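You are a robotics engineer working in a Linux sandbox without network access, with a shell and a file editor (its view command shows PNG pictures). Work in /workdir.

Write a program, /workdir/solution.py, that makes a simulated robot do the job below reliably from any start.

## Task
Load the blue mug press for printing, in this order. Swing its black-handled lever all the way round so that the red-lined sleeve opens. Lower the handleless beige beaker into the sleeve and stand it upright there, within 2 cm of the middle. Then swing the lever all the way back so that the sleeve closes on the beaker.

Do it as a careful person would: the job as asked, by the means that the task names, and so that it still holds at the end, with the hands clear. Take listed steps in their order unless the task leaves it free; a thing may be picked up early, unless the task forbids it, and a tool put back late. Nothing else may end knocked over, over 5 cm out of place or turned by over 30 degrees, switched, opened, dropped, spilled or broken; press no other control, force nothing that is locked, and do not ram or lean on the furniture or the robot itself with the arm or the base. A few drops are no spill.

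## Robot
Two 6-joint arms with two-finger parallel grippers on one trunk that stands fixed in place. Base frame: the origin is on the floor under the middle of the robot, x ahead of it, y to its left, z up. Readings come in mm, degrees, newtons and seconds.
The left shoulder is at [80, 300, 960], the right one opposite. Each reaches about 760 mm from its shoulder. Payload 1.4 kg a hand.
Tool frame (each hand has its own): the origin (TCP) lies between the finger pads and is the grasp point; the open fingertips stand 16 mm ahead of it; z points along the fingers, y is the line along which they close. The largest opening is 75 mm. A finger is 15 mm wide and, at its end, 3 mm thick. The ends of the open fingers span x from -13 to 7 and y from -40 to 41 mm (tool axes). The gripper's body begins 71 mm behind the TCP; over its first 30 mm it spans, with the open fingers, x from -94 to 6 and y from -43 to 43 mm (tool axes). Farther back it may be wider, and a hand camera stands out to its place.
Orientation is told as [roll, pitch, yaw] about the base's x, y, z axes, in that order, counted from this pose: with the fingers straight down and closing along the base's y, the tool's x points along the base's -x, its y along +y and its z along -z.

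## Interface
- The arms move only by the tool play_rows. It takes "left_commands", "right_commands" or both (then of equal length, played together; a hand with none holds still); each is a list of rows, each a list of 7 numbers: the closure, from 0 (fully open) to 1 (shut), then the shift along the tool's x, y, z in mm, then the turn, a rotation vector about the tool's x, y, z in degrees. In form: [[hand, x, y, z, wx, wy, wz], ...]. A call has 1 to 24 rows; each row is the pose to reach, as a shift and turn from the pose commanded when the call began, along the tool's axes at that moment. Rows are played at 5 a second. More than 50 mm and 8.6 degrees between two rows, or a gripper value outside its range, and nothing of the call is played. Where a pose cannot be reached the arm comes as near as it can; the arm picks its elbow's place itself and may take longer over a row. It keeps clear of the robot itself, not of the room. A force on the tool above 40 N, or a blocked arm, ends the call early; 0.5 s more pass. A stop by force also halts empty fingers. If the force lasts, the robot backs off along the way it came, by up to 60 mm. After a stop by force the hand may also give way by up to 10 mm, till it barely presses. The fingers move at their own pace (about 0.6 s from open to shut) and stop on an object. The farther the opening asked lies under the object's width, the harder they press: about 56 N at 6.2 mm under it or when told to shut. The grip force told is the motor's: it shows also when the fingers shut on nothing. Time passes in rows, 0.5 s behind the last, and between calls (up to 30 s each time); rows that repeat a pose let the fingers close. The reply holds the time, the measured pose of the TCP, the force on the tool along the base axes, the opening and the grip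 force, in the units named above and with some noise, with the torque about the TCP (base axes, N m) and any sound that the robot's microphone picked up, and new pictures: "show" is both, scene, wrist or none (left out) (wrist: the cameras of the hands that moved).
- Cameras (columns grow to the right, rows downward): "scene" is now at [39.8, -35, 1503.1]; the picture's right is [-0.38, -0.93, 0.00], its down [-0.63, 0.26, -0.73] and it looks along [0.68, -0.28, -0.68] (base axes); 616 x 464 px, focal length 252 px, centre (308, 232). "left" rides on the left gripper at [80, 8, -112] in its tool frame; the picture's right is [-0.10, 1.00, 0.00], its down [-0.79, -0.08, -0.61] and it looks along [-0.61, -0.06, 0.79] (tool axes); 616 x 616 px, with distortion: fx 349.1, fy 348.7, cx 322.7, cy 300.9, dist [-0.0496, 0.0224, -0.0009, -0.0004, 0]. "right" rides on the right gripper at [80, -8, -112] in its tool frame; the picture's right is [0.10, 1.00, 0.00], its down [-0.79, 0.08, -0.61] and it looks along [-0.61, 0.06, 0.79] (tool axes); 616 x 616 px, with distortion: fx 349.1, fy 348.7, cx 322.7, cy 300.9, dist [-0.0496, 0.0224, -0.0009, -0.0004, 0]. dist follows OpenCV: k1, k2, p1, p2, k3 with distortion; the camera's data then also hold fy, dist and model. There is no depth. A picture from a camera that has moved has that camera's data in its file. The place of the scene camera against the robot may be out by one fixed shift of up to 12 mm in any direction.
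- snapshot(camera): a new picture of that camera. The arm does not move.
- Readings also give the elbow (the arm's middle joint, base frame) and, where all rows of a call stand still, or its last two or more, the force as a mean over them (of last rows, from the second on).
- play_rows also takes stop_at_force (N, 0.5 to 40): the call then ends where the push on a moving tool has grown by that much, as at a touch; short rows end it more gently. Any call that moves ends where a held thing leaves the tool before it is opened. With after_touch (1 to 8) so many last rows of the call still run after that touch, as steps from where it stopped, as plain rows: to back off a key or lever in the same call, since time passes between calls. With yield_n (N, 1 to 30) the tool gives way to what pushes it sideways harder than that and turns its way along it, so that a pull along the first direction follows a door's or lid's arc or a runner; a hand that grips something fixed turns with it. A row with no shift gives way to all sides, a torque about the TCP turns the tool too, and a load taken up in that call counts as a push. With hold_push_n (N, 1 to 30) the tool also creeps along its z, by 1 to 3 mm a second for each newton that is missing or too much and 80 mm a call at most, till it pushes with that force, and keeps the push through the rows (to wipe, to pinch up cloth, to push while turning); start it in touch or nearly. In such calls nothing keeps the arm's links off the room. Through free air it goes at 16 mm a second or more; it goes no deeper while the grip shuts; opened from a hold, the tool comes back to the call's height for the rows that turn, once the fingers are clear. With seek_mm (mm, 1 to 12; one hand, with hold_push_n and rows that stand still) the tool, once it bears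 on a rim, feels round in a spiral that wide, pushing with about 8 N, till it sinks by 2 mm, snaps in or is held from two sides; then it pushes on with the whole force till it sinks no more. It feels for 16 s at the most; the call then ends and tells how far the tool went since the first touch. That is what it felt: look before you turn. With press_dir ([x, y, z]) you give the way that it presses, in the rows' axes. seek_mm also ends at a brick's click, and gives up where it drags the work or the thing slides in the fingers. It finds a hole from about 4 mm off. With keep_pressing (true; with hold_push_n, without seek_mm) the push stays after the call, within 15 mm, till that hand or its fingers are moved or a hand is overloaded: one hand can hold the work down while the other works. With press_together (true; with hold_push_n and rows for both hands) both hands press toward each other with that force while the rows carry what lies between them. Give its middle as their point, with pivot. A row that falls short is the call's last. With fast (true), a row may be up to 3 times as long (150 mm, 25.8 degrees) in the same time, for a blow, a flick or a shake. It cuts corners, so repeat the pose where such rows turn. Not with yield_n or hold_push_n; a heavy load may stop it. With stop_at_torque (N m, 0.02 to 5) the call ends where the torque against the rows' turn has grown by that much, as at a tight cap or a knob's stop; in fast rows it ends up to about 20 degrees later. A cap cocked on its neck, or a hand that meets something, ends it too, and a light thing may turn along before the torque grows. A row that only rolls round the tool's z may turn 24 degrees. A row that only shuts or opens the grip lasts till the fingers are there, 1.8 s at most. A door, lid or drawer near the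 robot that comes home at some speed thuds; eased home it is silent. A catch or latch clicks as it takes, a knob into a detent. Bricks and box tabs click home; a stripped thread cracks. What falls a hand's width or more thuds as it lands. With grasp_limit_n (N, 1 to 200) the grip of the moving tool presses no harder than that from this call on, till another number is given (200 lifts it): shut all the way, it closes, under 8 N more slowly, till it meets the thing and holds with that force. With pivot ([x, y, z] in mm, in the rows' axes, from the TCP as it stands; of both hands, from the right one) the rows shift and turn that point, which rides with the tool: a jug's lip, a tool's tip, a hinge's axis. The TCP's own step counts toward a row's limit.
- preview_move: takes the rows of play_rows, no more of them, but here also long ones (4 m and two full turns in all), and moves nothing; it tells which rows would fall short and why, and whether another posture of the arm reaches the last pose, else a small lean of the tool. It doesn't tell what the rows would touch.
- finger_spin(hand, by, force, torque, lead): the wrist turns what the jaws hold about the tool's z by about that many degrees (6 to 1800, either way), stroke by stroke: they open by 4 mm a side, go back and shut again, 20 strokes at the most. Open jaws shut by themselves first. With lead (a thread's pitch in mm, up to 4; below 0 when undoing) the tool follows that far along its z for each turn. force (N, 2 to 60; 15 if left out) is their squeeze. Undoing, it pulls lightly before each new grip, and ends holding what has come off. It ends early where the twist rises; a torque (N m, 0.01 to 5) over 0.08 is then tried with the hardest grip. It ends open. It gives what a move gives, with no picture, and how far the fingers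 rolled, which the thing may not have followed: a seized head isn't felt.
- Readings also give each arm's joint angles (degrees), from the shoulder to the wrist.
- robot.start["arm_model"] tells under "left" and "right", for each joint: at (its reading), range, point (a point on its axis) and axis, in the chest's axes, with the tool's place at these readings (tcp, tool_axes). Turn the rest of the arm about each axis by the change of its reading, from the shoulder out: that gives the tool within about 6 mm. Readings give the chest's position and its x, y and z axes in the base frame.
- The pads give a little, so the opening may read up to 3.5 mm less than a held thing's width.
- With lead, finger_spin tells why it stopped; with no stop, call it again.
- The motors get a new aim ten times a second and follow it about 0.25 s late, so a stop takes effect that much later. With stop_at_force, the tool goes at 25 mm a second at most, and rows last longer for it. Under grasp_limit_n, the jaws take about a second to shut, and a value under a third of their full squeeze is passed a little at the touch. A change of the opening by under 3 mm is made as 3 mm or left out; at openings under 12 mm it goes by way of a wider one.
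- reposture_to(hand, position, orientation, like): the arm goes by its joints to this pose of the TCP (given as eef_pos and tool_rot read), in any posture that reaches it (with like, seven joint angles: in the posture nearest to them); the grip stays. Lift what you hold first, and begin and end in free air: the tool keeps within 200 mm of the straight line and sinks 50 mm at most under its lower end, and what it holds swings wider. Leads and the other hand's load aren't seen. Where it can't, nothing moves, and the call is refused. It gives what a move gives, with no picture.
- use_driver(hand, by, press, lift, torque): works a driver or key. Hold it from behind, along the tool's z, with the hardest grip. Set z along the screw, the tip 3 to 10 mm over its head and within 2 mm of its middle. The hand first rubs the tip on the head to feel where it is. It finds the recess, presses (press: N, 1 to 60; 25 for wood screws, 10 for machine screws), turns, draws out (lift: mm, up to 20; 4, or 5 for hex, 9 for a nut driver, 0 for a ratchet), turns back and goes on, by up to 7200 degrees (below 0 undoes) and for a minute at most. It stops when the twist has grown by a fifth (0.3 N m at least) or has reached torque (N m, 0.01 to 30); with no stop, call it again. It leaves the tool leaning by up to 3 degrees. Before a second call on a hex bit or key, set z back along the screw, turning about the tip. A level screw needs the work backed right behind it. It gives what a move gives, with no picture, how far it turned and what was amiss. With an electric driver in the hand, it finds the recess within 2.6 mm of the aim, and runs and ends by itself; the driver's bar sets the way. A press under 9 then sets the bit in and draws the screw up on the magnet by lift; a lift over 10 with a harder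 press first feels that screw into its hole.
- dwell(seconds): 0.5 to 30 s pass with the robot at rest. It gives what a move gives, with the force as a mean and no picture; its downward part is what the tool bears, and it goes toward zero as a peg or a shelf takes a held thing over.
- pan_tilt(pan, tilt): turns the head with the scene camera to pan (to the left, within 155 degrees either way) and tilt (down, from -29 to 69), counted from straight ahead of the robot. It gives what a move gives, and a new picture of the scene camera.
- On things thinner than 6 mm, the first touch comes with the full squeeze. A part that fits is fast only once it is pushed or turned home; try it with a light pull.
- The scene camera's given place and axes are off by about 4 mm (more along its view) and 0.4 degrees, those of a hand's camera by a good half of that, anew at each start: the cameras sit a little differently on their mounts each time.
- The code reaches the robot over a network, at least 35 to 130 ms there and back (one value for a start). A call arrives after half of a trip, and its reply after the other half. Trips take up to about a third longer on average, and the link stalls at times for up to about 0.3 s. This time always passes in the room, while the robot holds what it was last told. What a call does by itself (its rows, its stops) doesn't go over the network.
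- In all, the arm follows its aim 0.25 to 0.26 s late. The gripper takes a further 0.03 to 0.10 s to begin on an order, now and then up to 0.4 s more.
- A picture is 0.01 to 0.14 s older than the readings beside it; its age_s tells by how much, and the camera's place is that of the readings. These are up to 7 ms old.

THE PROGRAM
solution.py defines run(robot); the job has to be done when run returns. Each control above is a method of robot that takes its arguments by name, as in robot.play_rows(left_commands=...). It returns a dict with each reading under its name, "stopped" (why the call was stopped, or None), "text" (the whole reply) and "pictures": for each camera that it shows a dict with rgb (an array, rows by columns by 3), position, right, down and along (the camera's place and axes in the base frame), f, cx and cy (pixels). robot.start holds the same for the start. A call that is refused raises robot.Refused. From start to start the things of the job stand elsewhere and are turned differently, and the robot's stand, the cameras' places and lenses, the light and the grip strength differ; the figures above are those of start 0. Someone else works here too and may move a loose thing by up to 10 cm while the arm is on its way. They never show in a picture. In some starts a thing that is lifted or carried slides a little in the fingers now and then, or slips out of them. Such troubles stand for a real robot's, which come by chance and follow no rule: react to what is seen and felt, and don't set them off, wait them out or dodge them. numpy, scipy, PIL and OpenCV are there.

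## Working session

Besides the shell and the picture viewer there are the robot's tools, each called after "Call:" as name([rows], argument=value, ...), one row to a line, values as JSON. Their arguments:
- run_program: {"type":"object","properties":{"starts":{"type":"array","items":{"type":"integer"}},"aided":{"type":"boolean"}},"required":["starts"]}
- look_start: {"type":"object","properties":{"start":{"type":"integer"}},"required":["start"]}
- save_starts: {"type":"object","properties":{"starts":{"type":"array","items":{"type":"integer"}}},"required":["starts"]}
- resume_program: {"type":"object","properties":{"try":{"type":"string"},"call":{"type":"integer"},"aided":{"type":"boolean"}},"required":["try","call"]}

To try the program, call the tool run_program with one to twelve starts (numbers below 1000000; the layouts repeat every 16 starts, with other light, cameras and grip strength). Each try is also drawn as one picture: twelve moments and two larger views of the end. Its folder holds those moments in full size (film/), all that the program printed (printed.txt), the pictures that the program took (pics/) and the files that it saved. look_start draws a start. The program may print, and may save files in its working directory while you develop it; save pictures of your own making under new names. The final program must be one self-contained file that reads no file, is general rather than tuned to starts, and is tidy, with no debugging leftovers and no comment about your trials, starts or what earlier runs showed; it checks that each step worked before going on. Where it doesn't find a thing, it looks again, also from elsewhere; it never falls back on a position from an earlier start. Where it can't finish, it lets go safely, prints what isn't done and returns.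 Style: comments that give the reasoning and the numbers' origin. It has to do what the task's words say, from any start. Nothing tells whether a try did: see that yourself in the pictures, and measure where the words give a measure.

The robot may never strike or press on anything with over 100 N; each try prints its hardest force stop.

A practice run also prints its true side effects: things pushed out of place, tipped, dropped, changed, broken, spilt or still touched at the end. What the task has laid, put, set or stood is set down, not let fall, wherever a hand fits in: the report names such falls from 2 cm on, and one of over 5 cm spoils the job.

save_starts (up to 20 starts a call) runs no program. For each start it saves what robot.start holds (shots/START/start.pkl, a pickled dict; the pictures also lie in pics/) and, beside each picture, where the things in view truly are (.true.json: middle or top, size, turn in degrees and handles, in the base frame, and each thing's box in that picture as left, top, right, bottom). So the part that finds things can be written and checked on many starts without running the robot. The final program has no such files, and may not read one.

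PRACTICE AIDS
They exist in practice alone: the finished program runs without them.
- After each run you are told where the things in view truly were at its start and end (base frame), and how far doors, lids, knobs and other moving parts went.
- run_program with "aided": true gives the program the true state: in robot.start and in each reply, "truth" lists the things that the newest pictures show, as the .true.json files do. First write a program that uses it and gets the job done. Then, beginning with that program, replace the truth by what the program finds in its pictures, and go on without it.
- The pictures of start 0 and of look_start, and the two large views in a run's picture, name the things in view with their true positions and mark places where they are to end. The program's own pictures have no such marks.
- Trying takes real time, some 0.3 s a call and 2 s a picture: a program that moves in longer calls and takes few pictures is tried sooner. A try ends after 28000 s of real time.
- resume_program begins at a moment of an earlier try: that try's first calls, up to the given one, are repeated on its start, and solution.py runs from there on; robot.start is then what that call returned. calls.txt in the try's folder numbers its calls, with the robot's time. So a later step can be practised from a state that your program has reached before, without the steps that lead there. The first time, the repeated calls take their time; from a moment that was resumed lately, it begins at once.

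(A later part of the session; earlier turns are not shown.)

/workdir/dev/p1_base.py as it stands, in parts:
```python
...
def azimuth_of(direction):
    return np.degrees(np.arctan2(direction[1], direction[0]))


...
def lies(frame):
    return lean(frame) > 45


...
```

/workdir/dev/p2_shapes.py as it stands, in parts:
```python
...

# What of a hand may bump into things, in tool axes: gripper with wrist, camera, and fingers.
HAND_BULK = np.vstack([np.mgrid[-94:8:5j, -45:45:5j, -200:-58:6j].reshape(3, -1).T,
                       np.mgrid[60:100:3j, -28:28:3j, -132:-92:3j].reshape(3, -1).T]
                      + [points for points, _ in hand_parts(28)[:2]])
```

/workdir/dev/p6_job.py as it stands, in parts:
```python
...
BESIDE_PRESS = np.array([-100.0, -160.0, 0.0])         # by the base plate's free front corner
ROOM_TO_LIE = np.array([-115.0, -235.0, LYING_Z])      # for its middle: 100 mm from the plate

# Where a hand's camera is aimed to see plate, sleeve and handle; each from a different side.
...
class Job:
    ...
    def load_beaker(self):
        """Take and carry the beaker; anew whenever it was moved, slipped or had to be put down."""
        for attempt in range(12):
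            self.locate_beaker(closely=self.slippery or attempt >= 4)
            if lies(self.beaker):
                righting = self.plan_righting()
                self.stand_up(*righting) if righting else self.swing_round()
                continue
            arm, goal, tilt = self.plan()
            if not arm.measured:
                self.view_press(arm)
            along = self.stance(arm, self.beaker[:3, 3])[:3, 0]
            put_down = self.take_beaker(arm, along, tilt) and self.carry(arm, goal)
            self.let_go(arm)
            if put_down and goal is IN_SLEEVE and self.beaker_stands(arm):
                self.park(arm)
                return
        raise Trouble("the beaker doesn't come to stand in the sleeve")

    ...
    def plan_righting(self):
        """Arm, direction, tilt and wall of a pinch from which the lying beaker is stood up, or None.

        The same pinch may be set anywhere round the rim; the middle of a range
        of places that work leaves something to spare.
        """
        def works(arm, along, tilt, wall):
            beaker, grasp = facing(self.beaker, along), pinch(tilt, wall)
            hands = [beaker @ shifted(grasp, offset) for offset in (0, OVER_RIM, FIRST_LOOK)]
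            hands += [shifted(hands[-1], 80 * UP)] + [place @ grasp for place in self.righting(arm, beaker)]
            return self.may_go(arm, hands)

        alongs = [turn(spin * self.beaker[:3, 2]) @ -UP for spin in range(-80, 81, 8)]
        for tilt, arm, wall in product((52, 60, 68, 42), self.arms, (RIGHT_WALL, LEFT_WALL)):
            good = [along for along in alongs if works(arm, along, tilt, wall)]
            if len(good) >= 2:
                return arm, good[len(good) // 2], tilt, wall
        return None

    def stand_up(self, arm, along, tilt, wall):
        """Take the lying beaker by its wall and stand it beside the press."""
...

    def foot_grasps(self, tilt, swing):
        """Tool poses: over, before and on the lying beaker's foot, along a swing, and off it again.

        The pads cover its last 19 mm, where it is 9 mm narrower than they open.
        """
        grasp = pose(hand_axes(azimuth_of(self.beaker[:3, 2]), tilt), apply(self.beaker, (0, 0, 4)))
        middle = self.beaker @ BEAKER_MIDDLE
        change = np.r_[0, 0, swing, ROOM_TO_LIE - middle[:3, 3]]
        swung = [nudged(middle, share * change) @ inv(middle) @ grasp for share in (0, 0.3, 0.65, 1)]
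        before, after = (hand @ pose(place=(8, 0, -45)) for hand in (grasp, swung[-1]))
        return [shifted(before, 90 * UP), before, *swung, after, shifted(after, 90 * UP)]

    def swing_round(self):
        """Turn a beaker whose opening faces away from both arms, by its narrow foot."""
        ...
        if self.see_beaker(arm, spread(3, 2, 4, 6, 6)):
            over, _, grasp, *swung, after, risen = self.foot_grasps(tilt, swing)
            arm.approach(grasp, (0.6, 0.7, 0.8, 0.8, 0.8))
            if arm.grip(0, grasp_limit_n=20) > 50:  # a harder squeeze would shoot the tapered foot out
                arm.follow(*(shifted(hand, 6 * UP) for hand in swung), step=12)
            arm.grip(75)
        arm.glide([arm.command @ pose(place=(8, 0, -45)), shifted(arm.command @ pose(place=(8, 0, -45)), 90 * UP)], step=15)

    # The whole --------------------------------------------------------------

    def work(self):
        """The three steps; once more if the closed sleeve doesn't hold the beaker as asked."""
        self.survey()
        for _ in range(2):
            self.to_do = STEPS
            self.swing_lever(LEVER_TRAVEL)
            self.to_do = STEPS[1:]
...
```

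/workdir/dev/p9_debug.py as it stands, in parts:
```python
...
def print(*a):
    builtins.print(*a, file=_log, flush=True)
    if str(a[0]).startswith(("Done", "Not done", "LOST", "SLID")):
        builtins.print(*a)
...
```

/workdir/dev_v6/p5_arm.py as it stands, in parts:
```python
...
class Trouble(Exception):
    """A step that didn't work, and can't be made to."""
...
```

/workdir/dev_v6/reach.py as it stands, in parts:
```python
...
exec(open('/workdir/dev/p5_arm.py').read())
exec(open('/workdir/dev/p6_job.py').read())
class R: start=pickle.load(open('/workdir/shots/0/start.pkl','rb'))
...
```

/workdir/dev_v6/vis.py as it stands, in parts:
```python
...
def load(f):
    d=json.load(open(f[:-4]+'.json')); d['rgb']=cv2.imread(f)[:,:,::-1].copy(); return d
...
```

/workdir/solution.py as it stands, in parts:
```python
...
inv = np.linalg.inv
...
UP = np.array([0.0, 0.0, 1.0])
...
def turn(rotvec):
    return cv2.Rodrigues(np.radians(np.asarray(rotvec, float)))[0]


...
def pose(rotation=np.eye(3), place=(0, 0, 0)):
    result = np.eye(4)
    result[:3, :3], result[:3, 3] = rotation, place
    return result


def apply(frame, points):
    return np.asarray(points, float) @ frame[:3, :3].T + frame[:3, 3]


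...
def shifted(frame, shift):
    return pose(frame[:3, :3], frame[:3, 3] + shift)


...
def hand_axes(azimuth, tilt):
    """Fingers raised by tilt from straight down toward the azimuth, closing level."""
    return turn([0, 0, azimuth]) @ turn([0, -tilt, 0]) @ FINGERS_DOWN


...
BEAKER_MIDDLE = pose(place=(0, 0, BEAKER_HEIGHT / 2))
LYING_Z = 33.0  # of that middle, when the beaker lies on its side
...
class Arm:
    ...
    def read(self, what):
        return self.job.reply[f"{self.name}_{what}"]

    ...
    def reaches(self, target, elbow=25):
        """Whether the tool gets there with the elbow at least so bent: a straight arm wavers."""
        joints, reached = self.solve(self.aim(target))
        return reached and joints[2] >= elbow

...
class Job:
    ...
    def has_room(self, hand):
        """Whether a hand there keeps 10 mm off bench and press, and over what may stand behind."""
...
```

```bash
cd /workdir; cat dev/p5_arm.py; cat dev/p8_tip.py dev/p9_debug.py dev/right_cov.py dev/build.sh
```

```text
# ---------------------------------------------------------------------------
# The arms
# ---------------------------------------------------------------------------

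class Trouble(Exception):
    """A step that didn't work, and can't be made to."""


Measurement = namedtuple("Measurement", "joints terms error noise")
SCATTER = spread(0.15, 0.15, 0.15, 0.6, 0.6, 0.6)  # of the hand's error, from picture to picture


class Arm:
    """One arm, moved to true poses in the press frame.

    The hand truly lies some degrees and up to 2 cm from where the motors read
    it.  Every hand picture that shows the press measures that error, and a
    Gaussian process carries the measurements over to other postures.
    """

    def __init__(self, job, name):
        self.job, self.name = job, name
        self.side = 1 if name == "left" else -1
        start = job.robot.start
        model = start["arm_model"][name]
        self.used = [i for i, (low, high) in enumerate(model["range"]) if low < high]
        chest = pose(np.array(start["chest axes"]).T, start["chest position"])
        self.rest, self.limits, axes, points = (
            np.array(model[key], float)[self.used] for key in ("at", "range", "axis", "point"))
        self.axes = (axes / norm(axes, axis=1)[:, None]) @ chest[:3, :3].T
        self.points = apply(chest, points)
        self.rest_tool = chest @ pose(
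            Rotation.from_matrix(np.array(model["tool_axes"]).T).as_matrix(), model["tcp"])
        self.command = self.reading()
        self.closure = 0.0
        self.parked = False
        self.mount = inv(self.command) @ Picture(start["pictures"][name]).stated_pose
        self.loaded = False
        self.measured = []

    # Readings ---------------------------------------------------------------

    def read(self, what):
        return self.job.reply[f"{self.name}_{what}"]

    def reading(self):
        rotation = Rotation.from_euler("xyz", self.read("tool_rot"), degrees=True).as_matrix()
        return pose(rotation @ FINGERS_DOWN, self.read("eef_pos"))

    def joints(self):
        return np.array(self.read("joint angles"), float)[self.used]

    # Kinematics -------------------------------------------------------------

    def chain(self, joints):
        """The tool's pose in the base frame, and its change per degree of each joint."""
        frame, axes, points = np.eye(4), [], []
        for axis, point, angle in zip(self.axes, self.points, joints - self.rest):
            axes.append(frame[:3, :3] @ axis)
            points.append(apply(frame, point))
            rotation = turn(axis * angle)
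            frame = frame @ pose(rotation, point - rotation @ point)
        tool = frame @ self.rest_tool
        return tool, np.c_[axes, np.radians(np.cross(axes, tool[:3, 3] - points))].T

    def solve(self, target, spare=4.0):
        """Joints for a pose in the base frame, and whether they reach it with degrees to spare."""
        low, high = self.limits[:, 0] + spare, self.limits[:, 1] - spare
        low[2] += 3 * spare  # the elbow is straight at about 13 degrees
        joints = self.rest + [0, 0, 0, -30, 0, 0]
        weights = np.array([3.5] * 3 + [1] * 3)  # a degree moves the wrist by 3.5 mm
        for _ in range(40):
            tool, slopes = self.chain(joints)
            miss, slopes = weights * change_between(tool, target), weights[:, None] * slopes
            if norm(miss) < 0.1:
                break
            step = np.linalg.solve(slopes.T @ slopes + 0.01 * np.eye(6), slopes.T @ miss)
            joints, before = np.clip(joints + step * min(1, 25 / np.abs(step).max()), low, high), joints
            if norm(joints - before) < 0.01:
                break
        return joints, norm(miss) < 0.5

    # Where the hand truly is ------------------------------------------------

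    def error_terms(self, joints):
        """What one standard deviation of each steady cause adds to the error."""
        tool, slopes = self.chain(joints)
        zero = np.zeros((3, 3))
        return np.c_[slopes * [1, 1, 1, 1.5, 1.5, 4],    # joint zeros, the wrist's the worst
                     np.r_[zero, 10 * np.eye(3)],        # the head camera's placing of the press
                     np.r_[0.4 * np.eye(3), zero],
                     np.r_[zero, 4 * tool[:3, :3]],      # a shift in the hand
                     self.loaded * np.diag([0.5, 0.5, 0.2, 1.5, 1.5, 4])]  # bending under the beaker

    def error(self, joints, measured=None):
        """Mean and covariance of the nudge from the read pose to the true one."""
        def kernel(a, b):
            apart = np.sum(np.square(a.joints - b.joints))
            return (a.terms @ b.terms.T
                    + np.exp(-apart / (2 * 40 ** 2)) * spread(0.4, 0.4, 0.4, 2, 2, 2)     # sag
                    + np.exp(-apart / (2 * 8 ** 2)) * spread(0.25, 0.25, 0.25, 1, 1, 1))  # play

        measured = self.measured if measured is None else measured
        here = Measurement(joints, self.error_terms(joints), None, None)
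        mean, covariance = np.zeros(6), kernel(here, here)
        if measured:
            among = np.block([[kernel(a, b) + (a.noise if a is b else 0) for b in measured]
                              for a in measured])
            across = np.hstack([kernel(here, b) for b in measured])
            gain = np.linalg.solve(among, across.T).T
            mean = gain @ np.concatenate([m.error for m in measured])
            covariance = covariance - gain @ across.T
        return mean, covariance + SCATTER

    def tool(self):
        """The true pose of the tool in the press frame."""
        return inv(self.job.press) @ nudged(self.reading(), self.error(self.joints())[0])

    def aim(self, target):
        """What the motors read when the tool truly is at a pose in the press frame."""
        wanted = motors = self.job.press @ target
        for _ in range(2):
            motors = nudged(wanted, -self.error(self.solve(motors)[0])[0])
        return motors

    def reaches(self, target, elbow=25):
        """Whether the tool gets there with the elbow at least so bent: a straight arm wavers."""
        joints, reached = self.solve(self.aim(target))
        return reached and joints[2] >= elbow

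    def bearing(self, place):
        """Azimuth of a place in the press frame, seen from this arm's shoulder."""
        return azimuth_of(place - apply(inv(self.job.press), self.points[0]))

    def look(self, parts):
        """A hand picture and its camera's pose in the press frame.

        Where enough of the parts (known, in the press frame) is in view, they
        correct that pose and what is known of the arm's error.
        """
        picture = Picture(self.job.robot.snapshot(camera=self.name)["pictures"][self.name])
        picture.cover = [points for points, _ in placed(inv(self.mount), hand_parts(self.read("grip_width")))]
        joints, reading = self.joints(), picture.stated_pose @ inv(self.mount)

        def camera_at(error):
            return inv(self.job.press) @ nudged(reading, error) @ self.mount

        picture.camera, picture.located = camera_at(self.error(joints)[0]), False
        # If the press is in full view but not where earlier pictures put it, start afresh.
        for measured, least in ((self.measured, 22), ([], 60)):
            mean, covariance = self.error(joints, measured)
            fit = Fit(picture, parts, camera_at, mean, covariance)
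            if fit.agree >= least and fit.share > (0.6 if measured and fit.agree >= 45 else 0.72):
                noise = inv(fit.information + inv(spread(5, 5, 5, 30, 30, 30)))
                alone = fit.x + noise @ np.linalg.solve(covariance, fit.x - mean)  # the prior taken out again
                latest = Measurement(joints, self.error_terms(joints), alone, noise + SCATTER)
                self.measured = measured + [latest]
                picture.camera, picture.located = camera_at(fit.x), True
            if picture.located or not measured or fit.seen < 70:
                return picture
        return picture

    # Moving -----------------------------------------------------------------

    def play(self, poses, **options):
        """Command poses (base frame), one a row.  False if the robot stopped short."""
        self.parked = False
        for first in range(0, len(poses), 24):
            part = poses[first:first + 24]
            steps = [inv(self.command) @ target for target in part]
            rows = [np.r_[self.closure, step[:3, 3], turn_vector(step[:3, :3])].tolist() for step in steps]
            reply = self.job.reply = self.job.robot.play_rows(**{f"{self.name}_commands": rows}, **options)
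            self.command = part[-1]
            if reply["stopped"] or any("out of reach" in key for key in reply):
                self.command = self.reading()  # the robot has given up the rest of the command
                return False
        return True

    def ease(self, poses, rest, **options):
        """Play a way, which starts at the present command, with its last two rows spread over five.

        A hard stop throws the hand 2 cm across the joints' play, unseen by the
        motors, and it takes a second to sink back.
        """
        if len(poses) > 2:
            first, middle, last = poses[-3:]
            poses = poses[:-2] + [nudged(first, 0.75 * change_between(first, middle))] + [
                nudged(middle, share * change_between(middle, last)) for share in (0.3, 0.7, 0.9, 1)]
        return self.play(poses[1:] + poses[-1:] * rest, **options)

    def glide(self, goals, step=40.0, rest=1, **options):
        """Straight lines through poses in the base frame, step mm or 7 degrees a row at most."""
        poses = [self.command]
        for goal in goals:
            start, change = poses[-1], change_between(poses[-1], goal)
            count = int(max(norm(change[3:]) / step, norm(change[:3]) / min(7, step / 2))) + 1
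            poses += [nudged(start, change * (i + 1) / count) for i in range(count)]
        return self.ease(poses, rest, **options)

    def move(self, *targets, **options):
        return self.glide([self.aim(target) for target in targets], **options)

    def travel(self, motors):
        """A long way in free air.  Even turns of the joints stay in reach throughout."""
        start, end = self.solve(self.command, 0)[0], self.solve(motors)[0]
        for count in range(int(np.abs(end - start).max() / 8) + 1, 80):
            way = np.linspace(start, end, count + 1)[1:]
            poses = [self.command] + [self.chain(joints)[0] for joints in way]
            changes = np.array([change_between(a, b) for a, b in zip(poses, poses[1:])])
            if norm(changes[:, 3:], axis=1).max() < 42 and norm(changes[:, :3], axis=1).max() < 7.5:
                break
        return self.ease(poses, 5)

    def shift(self, change, **options):
        """Move by a change in the base frame's axes, whatever the hand now lags behind."""
        return self.glide([nudged(self.command, change)], **options)

    def lag(self):
        """How far the command lies beyond the hand: friction and a load make up to 2 cm.

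        The arm pushes with about 1 N for each mm that it is held back, so no
        more than 28 mm of this is ever made up for.
        """
        lag = change_between(self.reading(), self.command)
        return lag * min(1, 28 / (norm(lag[3:]) + 0.1), 6 / (norm(lag[:3]) + 0.1))

    def follow(self, *targets, **options):
        """Move through targets, with the command as far beyond each as it is beyond the hand now."""
        return self.glide([nudged(self.aim(target), self.lag()) for target in targets], **options)

    def approach(self, target, gains, within=2.5, step=8.0):
        """Move by these shares of what the readings say is still to go.

        The lag changes sides with the way of the joints, so shares under 1
        keep the hand from overshooting.
        """
        motors = self.aim(target)
        for gain in gains:
            miss = change_between(self.reading(), motors)
            if norm(miss[3:]) < within and norm(miss[:3]) < 0.6 * within:
                break
            if not self.glide([nudged(nudged(self.reading(), gain * miss), self.lag())], step=step):
                return False
        return True

    def set_opening(self, opening):
        """The opening (mm) that the fingers go to with the next rows."""
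        self.loaded = False
        self.closure = 1 - opening / 75

    def grip(self, opening, **options):
        self.set_opening(opening)
        self.play([self.command] * 4, **options)
        return self.read("grip_width")


# practice only: drop the beaker from a height while moving, once
_carry = Job.carry
_state = {"done": False}
def _tipping(self, arm, goal):
    if _state["done"]:
        return _carry(self, arm, goal)
    _state["done"] = True
    rng = np.random.default_rng(int(self.robot.start["pictures"]["scene"]["rgb"].sum()))
    self.beaker = facing(self.beaker, arm.tool()[:3, 2])
    hold = inv(arm.tool()) @ self.beaker
    place = np.array([rng.uniform(-100, -60), rng.uniform(-250, -200), 60.0])
    arm.follow(shifted(arm.tool(), 40 * UP), self.hand_for(arm, place, hold), step=15)
    base = self.hand_for(arm, place, hold) @ hold
    for _ in range(50):
        a = rng.uniform(0, 360)
        hand = nudged(base @ BEAKER_MIDDLE, np.r_[42 * np.cross(UP, heading(a)), 0, 0, 5]) @ inv(BEAKER_MIDDLE) @ inv(hold)
        if arm.reaches(hand) and self.has_room(shifted(hand, -15 * UP)):
            break
    print("LOST forced toward", round(a))
    arm.follow(hand, step=15)
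    arm.set_opening(22)
    arm.shift(np.r_[0, 0, 0, -30 * hand[:3, 2] + 20 * UP], step=30)
    self.slippery = True
    return False
Job.carry = _tipping


# practice only: logging by wrapping
import builtins, pickle
np.set_printoptions(suppress=True, linewidth=200)
_log = open("log.txt", "w")
DEBUG = []
_last = {}
def print(*a):
    builtins.print(*a, file=_log, flush=True)
    if str(a[0]).startswith(("Done", "Not done", "LOST", "SLID")):
        builtins.print(*a)
def _wrap(cls, name, after):
    f = getattr(cls, name)
    def g(self, *a, **k):
        r = f(self, *a, **k)
        after(self, r, *a, **k)
        return r
    setattr(cls, name, g)
def _truth():
    for t in _last.get("truth", []):
        if "beaker" in t["name"] or "clamp" in t["name"]:
            print("      TRUE", t["name"], t["centre"], t.get("tilt"), t.get("now"))
def _fit(fit, r, *a):
    _last["fit"] = fit
    if len(fit.x) != 1:
        o = Outline(fit.picture, fit.camera_at(fit.x), fit.parts, fit.lit)
        DEBUG.append((id(fit.picture.data), fit.picture.data, o.pixels, o.edges(2) if len(o.pixels) else [], fit.agree, fit.seen, fit.camera_at(fit.x)))
_wrap(Fit, "__init__", _fit)
def _played(self, r, poses, **k):
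    reply = self.job.reply
    print("  ", self.name, "t", reply["t"], "n", len(poses), "at", self.tool()[:3, 3].round(1) if self.job.press is not None else "", "lag", change_between(poses[-1], self.reading()).round(1), "q", self.joints(), "F", self.read("wrist_force"), "w", self.read("grip_width"), self.read("gripper_force"), reply["stopped"] or "", [(k, v) for k, v in reply.items() if "reach" in k or "sound" in k or "heard" in k] or "")
_wrap(Arm, "play", _played)
def _looked(self, p, parts):
    f = _last["fit"]
    print(f"   look {self.name} {f.agree}/{f.seen} err", f.x.round(1), "new", (f.x - f.mean).round(1), "sd", np.sqrt(np.diag(f.covariance)).round(1), p.located)
_wrap(Arm, "look", _looked)
_wrap(Job, "see_lever", lambda s, r, *a: (print("lever seen", round(s.lever, 1)), _truth()))
_wrap(Job, "locate_beaker", lambda s, r, **k: (print("beaker at", s.beaker[:3, 3].round(1), "middle", apply(s.press @ s.beaker, [0, 0, 53]).round(), "lean", lean(s.beaker).round(), "az", azimuth_of(s.beaker[:3, 2]).round()), _truth()))
_wrap(Job, "plan_righting", lambda s, r: (r and _last.update(tilt=r[2]), print("SLID: RIGHTING", r and (r[0].name, r[1].round(2).tolist(), r[2:]), "az", azimuth_of(s.beaker[:3, 2]).round(), apply(s.beaker, [0, 0, 53]).round())))
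_wrap(Job, "plan", lambda s, r: (_last.update(tilt=r[2]), print("PLAN", r[0].name, r[1], r[2])))
_wrap(Job, "see_beaker", lambda s, r, *a: (print("   beaker", _last["fit"].agree, _last["fit"].seen, "foot", s.beaker[:3, 3].round(1), "lean", lean(s.beaker).round(1)) if r else print("   beaker not seen", _last["fit"].agree, _last["fit"].seen), _truth()))
_wrap(Job, "shut_on_wall", lambda s, r, *a: print("   width", r))
_wrap(Job, "still_holds", lambda s, r, arm, hold: print("   hold", change_between(pinch(_last["tilt"]), inv(s.beaker) @ arm.tool()).round(1), s.slippery) if r else print("LOST"))
_wrap(Job, "set_down", lambda s, r, *a: print("   set down", r, s.beaker[:3, 3].round(1)))
_wrap(Job, "beaker_stands", lambda s, r, *a: print("stands", r))
class _Spy:
    def __init__(self, robot):
        self._robot = robot
    def __getattr__(self, name):
        f = getattr(self._robot, name)
        if name not in ("snapshot", "pan_tilt"):
            return f
        def g(**k):
            r = f(**k)
            _last["truth"] = r.get("truth", [])
            return r
        return g
_run = run
def run(robot):
    try:
        _run(_Spy(robot))
    finally:
        pickle.dump(DEBUG, open("fits.pkl", "wb"))
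import sys,pickle,time,numpy as np
from multiprocessing import Pool
exec(open('/workdir/solution.py').read().split("# practice only")[0])
class R: start=pickle.load(open('/workdir/shots/554/start.pkl','rb'))
class Stop(Exception): pass
def one(arg):
    cradle,centre,az=arg
    job=Job(R); job.press=pose(place=(*cradle,880)); job.lever=58
    job.beaker=pose(turn([0,0,az])@turn([0,88,0]),(*centre,LYING_Z))@inv(BEAKER_MIDDLE)
    r=job.plan_righting()
    if r: return f"{r[0].name[0].upper()}{r[2]}"
    got=[]; fg=job.foot_grasps
    job.foot_grasps=lambda *a:(got.append(a),fg(*a))[1]
    def vp(arm): got.append(arm.name[0]); raise Stop
    job.view_press=vp
    try: job.swing_round()
    except Stop: return f"{got[-1]}{got[-2][0]}>{az+got[-2][1]:.0f}"
    except Trouble: return '---'
if __name__=='__main__':
    A=range(-160,181,20)
    print(' '*25,' '.join(f'{a:>8}' for a in A))
    for cradle in ((598,-50),(598,50),(648,150)):
        for centre in ((-47,-180),(-115,-235),(-150,-140),(-20,-250)):
            with Pool(2) as P: res=P.map(one,[(cradle,np.array(centre,float),az) for az in A])
            print(f'{str(cradle):>11} {str(centre):>13}',' '.join(f'{r:>8}' for r in res),flush=True)
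cd /workdir/dev; cat p0_head.py p1_base.py p2_shapes.py p3_fit.py p4_find.py p5_arm.py p6_job.py "$@" > ../solution.py; python3 -m py_compile ../solution.py; rm -rf ../__pycache__
```

```bash
cd /workdir; cat > dev/swing_cov.py <<'EOF'
import sys,pickle,time,numpy as np
exec(open('/workdir/solution.py').read().split("# practice only")[0])
class R: start=pickle.load(open('/workdir/shots/554/start.pkl','rb'))
job=Job(R); job.lever=58
print(job.right.limits.round())
for cradle in ((598,-50),(598,50),(648,150)):
  job.press=pose(place=(*cradle,880))
  for centre in ((-60,-190),(-115,-235)):
    print(cradle,centre)
    for arm in job.arms:
      for tilt in (-15,0,15,30,45):
        row=[]
        for az in range(-140,141,20):
            b=pose(turn([0,0,az])@turn([0,88,0]),(*centre,LYING_Z))@inv(BEAKER_MIDDLE)
            job.beaker=b
            g=pose(hand_axes(az,tilt),apply(b,(0,0,4)))
            s=('r' if arm.reaches(g,30) else '.')+('R' if arm.reaches(shifted(g,45*UP),30) else '.')+('U' if arm.reaches(shifted(g,110*UP),30) else '.')+('k' if job.has_room(g) else '.')
            row.append(s)
        print(' ',arm.name[0],f'{tilt:4}',' '.join(row))
print('        ',' '.join(f'{a:4}' for a in range(-140,141,20)))
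EOF
OMP_NUM_THREADS=1 python3 dev/swing_cov.py
```

```text
[[-148.  173.]
 [ -88.  118.]
 [   2.  175.]
 [ -88.   88.]
 [   2.  178.]
 [-118.  118.]]
(598, -50) (-60, -190)
  l  -15 ...k ...k .... ...k .... .... .... ...k .... .... .... ...k .... ...k ...k
  l    0 .... .... .... ...k ...k ...k ...k ...k ...k ...k ...k ...k .... .... ....
  l   15 .... .... .... ...k ...k ...k ...k ...k ...k ...k ...k ...k .... .... ....
  l   30 .... .... .... .... ...k ...k ...k ...k ...k ...k ...k ...k .... .... ....
  l   45 .... .... .... .... .... ...k ...k ...k ...k ...k ...k ...k .... .... ....
  r  -15 ...k ...k rR.. r..k .... .... .... ...k .... .... .... ...k r... rR.k ...k
  r    0 .... .... .... r..k r..k r..k r..k r..k r..k r..k r..k r..k r... .... ....
  r   15 .... .... .... ...k r..k rR.k rR.k rRUk rR.k rR.k rR.k r..k .... .... ....
  r   30 .... .... .... .... rR.k rRUk rRUk rRUk rRUk rRUk rRUk r..k .... .... ....
  r   45 .... .... .... .... rR.. rRUk rRUk rRUk rRUk rRUk rRUk rR.k .... .... ....
(598, -50) (-115, -235)
  l  -15 ...k ...k .... ...k .... .... .... ...k .... .... .... ...k .... ...k ...k
  l    0 .... .... .... ...k ...k ...k ...k ...k ...k ...k ...k ...k .... .... ....
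  l   15 .... .... .... ...k ...k ...k ...k ...k ...k ...k ...k ...k .... .... ....
  l   30 .... .... .... ...k ...k ...k ...k ...k ...k ...k ...k ...k .... .... ....
  l   45 .... .... .... ...k ...k ...k ...k ...k ...k ...k ...k ...k .... .... ....
  r  -15 ...k ...k rR.. rR.k r... .... .... ...k .... .... r... rR.k rR.. ...k ...k
  r    0 .... .... rR.. rR.k rR.k rR.k rR.k rR.k rR.k rR.k rR.k rR.k rR.. .... ....
  r   15 .... .... r... rR.k rR.k rRUk rRUk rRUk rRUk rRUk rR.k rR.k r... .... ....
  r   30 .... .... .... rR.k rRUk rRUk rRUk rRUk rRUk rRUk rRUk rR.k .... .... ....
  r   45 .... .... .... r..k rRUk rRUk rRUk rRUk rRUk rRUk rRUk rR.k .... .... ....
(598, 50) (-60, -190)
  l  -15 ...k ...k .... ...k .... .... .... ...k .... .... .... ...k .... ...k ...k
  l    0 .... .... .... ...k ...k ...k ...k ...k ...k ...k ...k ...k .... .... ....
  l   15 .... .... .... ...k ...k ...k ...k ...k ...k ...k ...k ...k .... .... ....
  l   30 .... .... .... .... ...k ...k ...k ...k ...k ...k ...k ...k .... .... ....
  l   45 .... .... .... .... rR.. rR.k rR.k ...k ...k ...k ...k ...k .... .... ....
  r  -15 ...k ...k .... ...k .... .... .... ...k .... .... .... ...k .... r..k ...k
  r    0 .... .... .... ...k ...k ...k ...k ...k ...k ...k ...k ...k .... .... ....
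  r   15 .... .... .... ...k ...k r..k rR.k rR.k rR.k rR.k rR.k r..k .... .... ....
  r   30 .... .... .... .... ...k rR.k rRUk rRUk rRUk rRUk rRUk rR.k .... .... ....
  r   45 .... .... .... .... .... rRUk rRUk rRUk rRUk rRUk rRUk rR.k .... .... ....
(598, 50) (-115, -235)
  l  -15 ...k ...k .... ...k .... .... .... ...k .... .... .... ...k .... ...k ...k
  l    0 .... .... .... ...k ...k ...k ...k ...k ...k ...k ...k ...k .... .... ....
  l   15 .... .... .... ...k ...k ...k ...k ...k ...k ...k ...k ...k .... .... ....
  l   30 .... .... .... ...k ...k ...k ...k ...k ...k ...k ...k ...k .... .... ....
  l   45 .... .... .... rR.k rR.k rRUk rR.k ...k ...k ...k ...k ...k .... .... ....
  r  -15 ...k ...k rR.. rR.k r... .... .... ...k .... .... .... r..k rR.. rR.k ...k
  r    0 .... .... .... rR.k rR.k rR.k rR.k rR.k rR.k rR.k rR.k rR.k rR.. rR.. ....
  r   15 .... .... .... r..k rR.k rR.k rRUk rRUk rRUk rRUk rR.k rR.k r... .... ....
  r   30 .... .... .... ...k rR.k rRUk rRUk rRUk rRUk rRUk rRUk rR.k r... .... ....
  r   45 .... .... .... ...k rR.k rRUk rRUk rRUk rRUk rRUk rRUk rRUk .... .... ....
(648, 150) (-60, -190)
  l  -15 ...k ...k .... ...k .... .... .... ...k .... .... .... ...k .... ...k ...k
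  l    0 .... .... .... ...k ...k ...k ...k ...k ...k ...k ...k ...k .... .... ....
  l   15 .... .... .... ...k ...k ...k ...k ...k ...k ...k ...k ...k .... .... ....
  l   30 .... .... .... .... ...k ...k ...k ...k ...k ...k ...k ...k .... .... ....
  l   45 .... .... .... .... rR.. rRUk rRUk rR.k ...k ...k ...k ...k .... .... ....
  r  -15 ...k ...k .... ...k .... .... .... ...k .... .... .... ...k .... ...k ...k
  r    0 .... .... .... ...k ...k ...k ...k ...k ...k ...k ...k ...k .... .... ....
  r   15 .... .... .... ...k ...k ...k ...k ...k ...k ...k ...k ...k .... .... ....
  r   30 .... .... .... .... ...k ...k ...k rR.k rR.k rR.k r..k ...k .... .... ....
  r   45 .... .... .... .... .... ...k rR.k rRUk rRUk rRUk rRUk r..k .... .... ....
(648, 150) (-115, -235)
  l  -15 ...k ...k .... ...k .... .... .... ...k .... .... .... ...k .... ...k ...k
  l    0 .... .... .... ...k ...k ...k ...k ...k ...k ...k ...k ...k .... .... ....
  l   15 .... .... .... ...k ...k ...k ...k ...k ...k ...k ...k ...k .... .... ....
  l   30 .... .... .... ...k r..k r..k r..k ...k ...k ...k ...k ...k .... .... ....
  l   45 .... .... .... rR.k rRUk rRUk rRUk rR.k ...k ...k ...k ...k .... .... ....
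  r  -15 ...k ...k .... ...k .... .... .... ...k .... .... .... ...k .... ...k r..k
  r    0 .... .... .... ...k ...k ...k ...k ...k ...k ...k ...k ...k .... .... ....
  r   15 .... .... .... ...k ...k ...k r..k rR.k rR.k rR.k rR.k r..k .... .... ....
  r   30 .... .... .... ...k ...k r..k rRUk rRUk rRUk rRUk rRUk rR.k .... .... ....
  r   45 .... .... .... ...k ...k rR.k rRUk rRUk rRUk rRUk rRUk rRUk .... .... ....
         -140 -120 -100  -80  -60  -40  -20    0   20   40   60   80  100  120  140
```

```bash
cd /workdir; cp -r dev dev_v7; python3 - <<'EOF'
import re
p='dev/p6_job.py'; s=open(p).read()
s=s.replace('ROOM_TO_LIE = np.array([-115.0, -235.0, LYING_Z])      # for its middle: 100 mm from the plate\n','')
a=s.index('    def foot_grasps('); b=s.index('    # The whole ---')
s=s[:a]+s[b:]
s=s.replace('''                righting = self.plan_righting()
                self.stand_up(*righting) if righting else self.swing_round()
''','''                self.stand_up(*self.plan_righting())
''')
s=s.replace('''of a pinch from which the lying beaker is stood up, or None.''','''of a pinch from which the lying beaker is stood up.''')
s=s.replace('''                return arm, good[len(good) // 2], tilt, wall
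        return None
''','''                return arm, good[len(good) // 2], tilt, wall
        raise Trouble("the beaker lies on its side, with its rim where no hand reaches it")
''')
open(p,'w').write(s)
p='dev/p2_shapes.py'; s=open(p).read()
s=s.replace('\n\n\n\n# What of a hand','\n\n\n# What of a hand')
open(p,'w').write(s)
p='dev/p9_debug.py'; s=open(p).read()
s=s.replace('''class _Spy:''','''_fb = fit_beaker
_cands = []
def fit_beaker(picture, camera, guess, doubt, hiding=()):
    r = _fb(picture, camera, guess, doubt, hiding)
    if r: _cands.append(r)
    return r
_find = find_beaker
def find_beaker(picture, camera, press, tipped=False):
    _cands.clear()
    r = _find(picture, camera, press, tipped)
    if tipped:
        for kind in (False, True):
            fs = sorted((f for f in _cands if lies(f.pose) == kind and f.pinker > 0.03), key=lambda f: -f.share)[:3]
            print("   CANDS", "lying" if kind else "standing", [(f.agree, f.seen, round(f.share, 2), apply(f.pose, [0, 0, 53]).round().tolist(), round(azimuth_of(f.pose[:3, 2]))) for f in fs])
    return r
class _Spy:''')
open(p,'w').write(s)
p='dev/right_cov.py'; s=open(p).read()
a=s.index('    r=job.plan_righting()'); b=s.index("if __name__")
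s=s[:a]+'''    try: r=job.plan_righting()
    except Trouble: return '---'
    return f"{r[0].name[0].upper()}{r[2]}"
'''+s[b:]
s=s.replace(':>8}',':>4}').replace('range(-160,181,20)','range(-170,181,10)')
open(p,'w').write(s)
EOF
sh dev/build.sh; nproc; time OMP_NUM_THREADS=1 python3 dev/right_cov.py
```

```text
2
                          -170 -160 -150 -140 -130 -120 -110 -100  -90  -80  -70  -60  -50  -40  -30  -20  -10    0   10   20   30   40   50   60   70   80   90  100  110  120  130  140  150  160  170  180
 (598, -50)   (-47, -180)  ---  ---  R52  R52  R52  R52  R52  R52  R52  R60  R68  ---  ---  ---  ---  ---  ---  ---  ---  ---  ---  ---  ---  ---  ---  ---  ---  ---  R68  R52  R52  R52  R52  R52  R42  ---
 (598, -50)  (-115, -235)  ---  ---  ---  R52  R52  R52  R52  R52  R52  R60  R68  ---  ---  ---  ---  ---  ---  ---  ---  ---  ---  ---  ---  ---  ---  L68  R52  R52  R52  R52  R52  R52  R52  ---  ---  ---
 (598, -50)  (-150, -140)  ---  ---  ---  ---  ---  R52  R52  R52  R52  R60  R68  ---  ---  ---  ---  ---  ---  ---  ---  ---  ---  ---  ---  ---  ---  ---  ---  R60  R52  R52  R52  R52  R52  R52  ---  ---
 (598, -50)   (-20, -250)  ---  R52  R52  R52  R52  R52  R52  R52  R52  R60  R68  ---  ---  ---  ---  ---  ---  ---  ---  ---  ---  ---  ---  ---  ---  ---  R68  R68  R60  R52  R52  R52  R52  R52  ---  ---
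  (598, 50)   (-47, -180)  ---  ---  ---  R52  R52  R52  R52  R52  R52  R60  R68  ---  ---  ---  ---  ---  ---  ---  ---  ---  ---  ---  ---  ---  ---  ---  ---  ---  L68  L52  R52  R52  R52  R52  R52  R42
  (598, 50)  (-115, -235)  ---  ---  ---  ---  R52  R52  R52  R52  R52  R60  R68  ---  ---  ---  ---  ---  ---  ---  ---  ---  ---  ---  ---  ---  ---  L68  L52  L52  L52  R52  R52  R52  R52  R52  ---  ---
  (598, 50)  (-150, -140)  L52  ---  ---  ---  ---  R42  R52  R52  R52  R60  R68  ---  ---  ---  ---  ---  ---  ---  ---  ---  ---  ---  ---  ---  ---  ---  ---  R60  R52  R52  R52  R52  R52  R52  R52  ---
  (598, 50)   (-20, -250)  ---  ---  R42  R52  R52  R52  R52  R52  R52  R60  R68  ---  ---  ---  ---  ---  ---  ---  ---  ---  ---  ---  ---  ---  ---  ---  L68  R68  R68  R52  R52  R52  R52  R52  R52  ---
 (648, 150)   (-47, -180)  L52  L52  L52  L52  L52  L52  R52  R52  R52  R60  R68  ---  ---  ---  ---  ---  ---  ---  ---  ---  ---  ---  ---  ---  ---  ---  ---  ---  L68  L52  L52  R52  R52  R52  R52  R52
 (648, 150)  (-115, -235)  L52  L52  L52  L52  L52  R52  R52  R52  R52  R60  R68  ---  ---  ---  ---  ---  ---  ---  ---  ---  ---  ---  ---  ---  ---  L68  L52  L52  L52  L52  R52  R52  R52  R52  L52  L52
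 (648, 150)  (-150, -140)  L52  L52  L52  L52  L52  L52  L52  R52  R52  R60  R68  ---  ---  ---  ---  ---  ---  ---  ---  ---  ---  ---  ---  ---  ---  ---  ---  L68  L60  L52  R52  R52  R52  R52  R52  L52
 (648, 150)   (-20, -250)  L52  L52  L52  L52  R52  R52  R52  R52  R52  R60  R68  ---  ---  ---  ---  ---  ---  ---  ---  ---  ---  ---  ---  ---  ---  ---  L68  L68  L68  L60  R52  R52  R52  R52  L52  L52
real	2m46.999s
user	4m55.088s
sys	0m5.424s
```

```bash
cd /workdir; sh dev/build.sh p9_debug.py p8_tip.py; cat dev/sheet.py; cat dev/fitview.py | head -40; ls runs | tail -5
```

```text
import sys,glob,os
from PIL import Image,ImageDraw
def sheet(rows,out,w=200):
    n=max(len(f) for _,f in rows)
    im=Image.new("RGB",(w*n,w*len(rows)))
    d=ImageDraw.Draw(im)
    for r,(name,fs) in enumerate(rows):
        for c,f in enumerate(fs):
            p=Image.open(f).convert("RGB")
            if "scene" in f: p=p.crop((208,90,408,290)) if False else p.crop((180,80,440,340))
            im.paste(p.resize((w,w)),(c*w,r*w)); d.text((c*w+3,r*w+3),name+" "+os.path.basename(f)[:-4],fill=(255,255,0))
    im.save(out)
rows=[]
for a in sys.argv[2:]:
    run,lo,hi=a.split(":")
    fs=[f for f in sorted(glob.glob(f"runs/{run}/pics/*.png")) if int(lo)<=int(os.path.basename(f)[:3])<=int(hi)]
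    for i in range(0,len(fs),8): rows.append((run[-3:],fs[i:i+8]))
sheet(rows,sys.argv[1])
import sys,pickle,numpy as np,cv2,glob
run=sys.argv[1]; names=sys.argv[2:]
D=pickle.load(open(f'/workdir/runs/{run}/fits.pkl','rb'))
tiles=[]
for n in names:
    f=glob.glob(f'/workdir/runs/{run}/pics/{int(n):03d}_*.png')[0]; im=cv2.imread(f)
    same=[d for d in D if d[1]['rgb'].shape==im.shape and np.array_equal(d[1]['rgb'][::16,::16,::-1],im[::16,::16])]
    d=same[-1] if len(same)<5 else max(same[1:],key=lambda d:d[4]/max(d[5],1)*(d[4]>=20))
    for q,x in zip(d[2],d[3]): cv2.circle(im,tuple(np.round(q*16).astype(int)),24,(0,200,0) if abs(x)<1.2 else (255,0,255),-1,cv2.LINE_AA,4)
    t=cv2.resize(im[::-1,::-1],(500,500),interpolation=cv2.INTER_AREA)
    cv2.putText(t,f'{n} {d[4]}/{d[5]}',(5,20),0,.7,(0,0,255),2); tiles.append(t)
while len(tiles)%3: tiles.append(0*tiles[0])
cv2.imwrite('/workdir/m1.png',np.vstack([np.hstack(tiles[i:i+3]) for i in range(0,len(tiles),3)]))
036_start609
037_start609
038_start620
038_start624
038_start626
```

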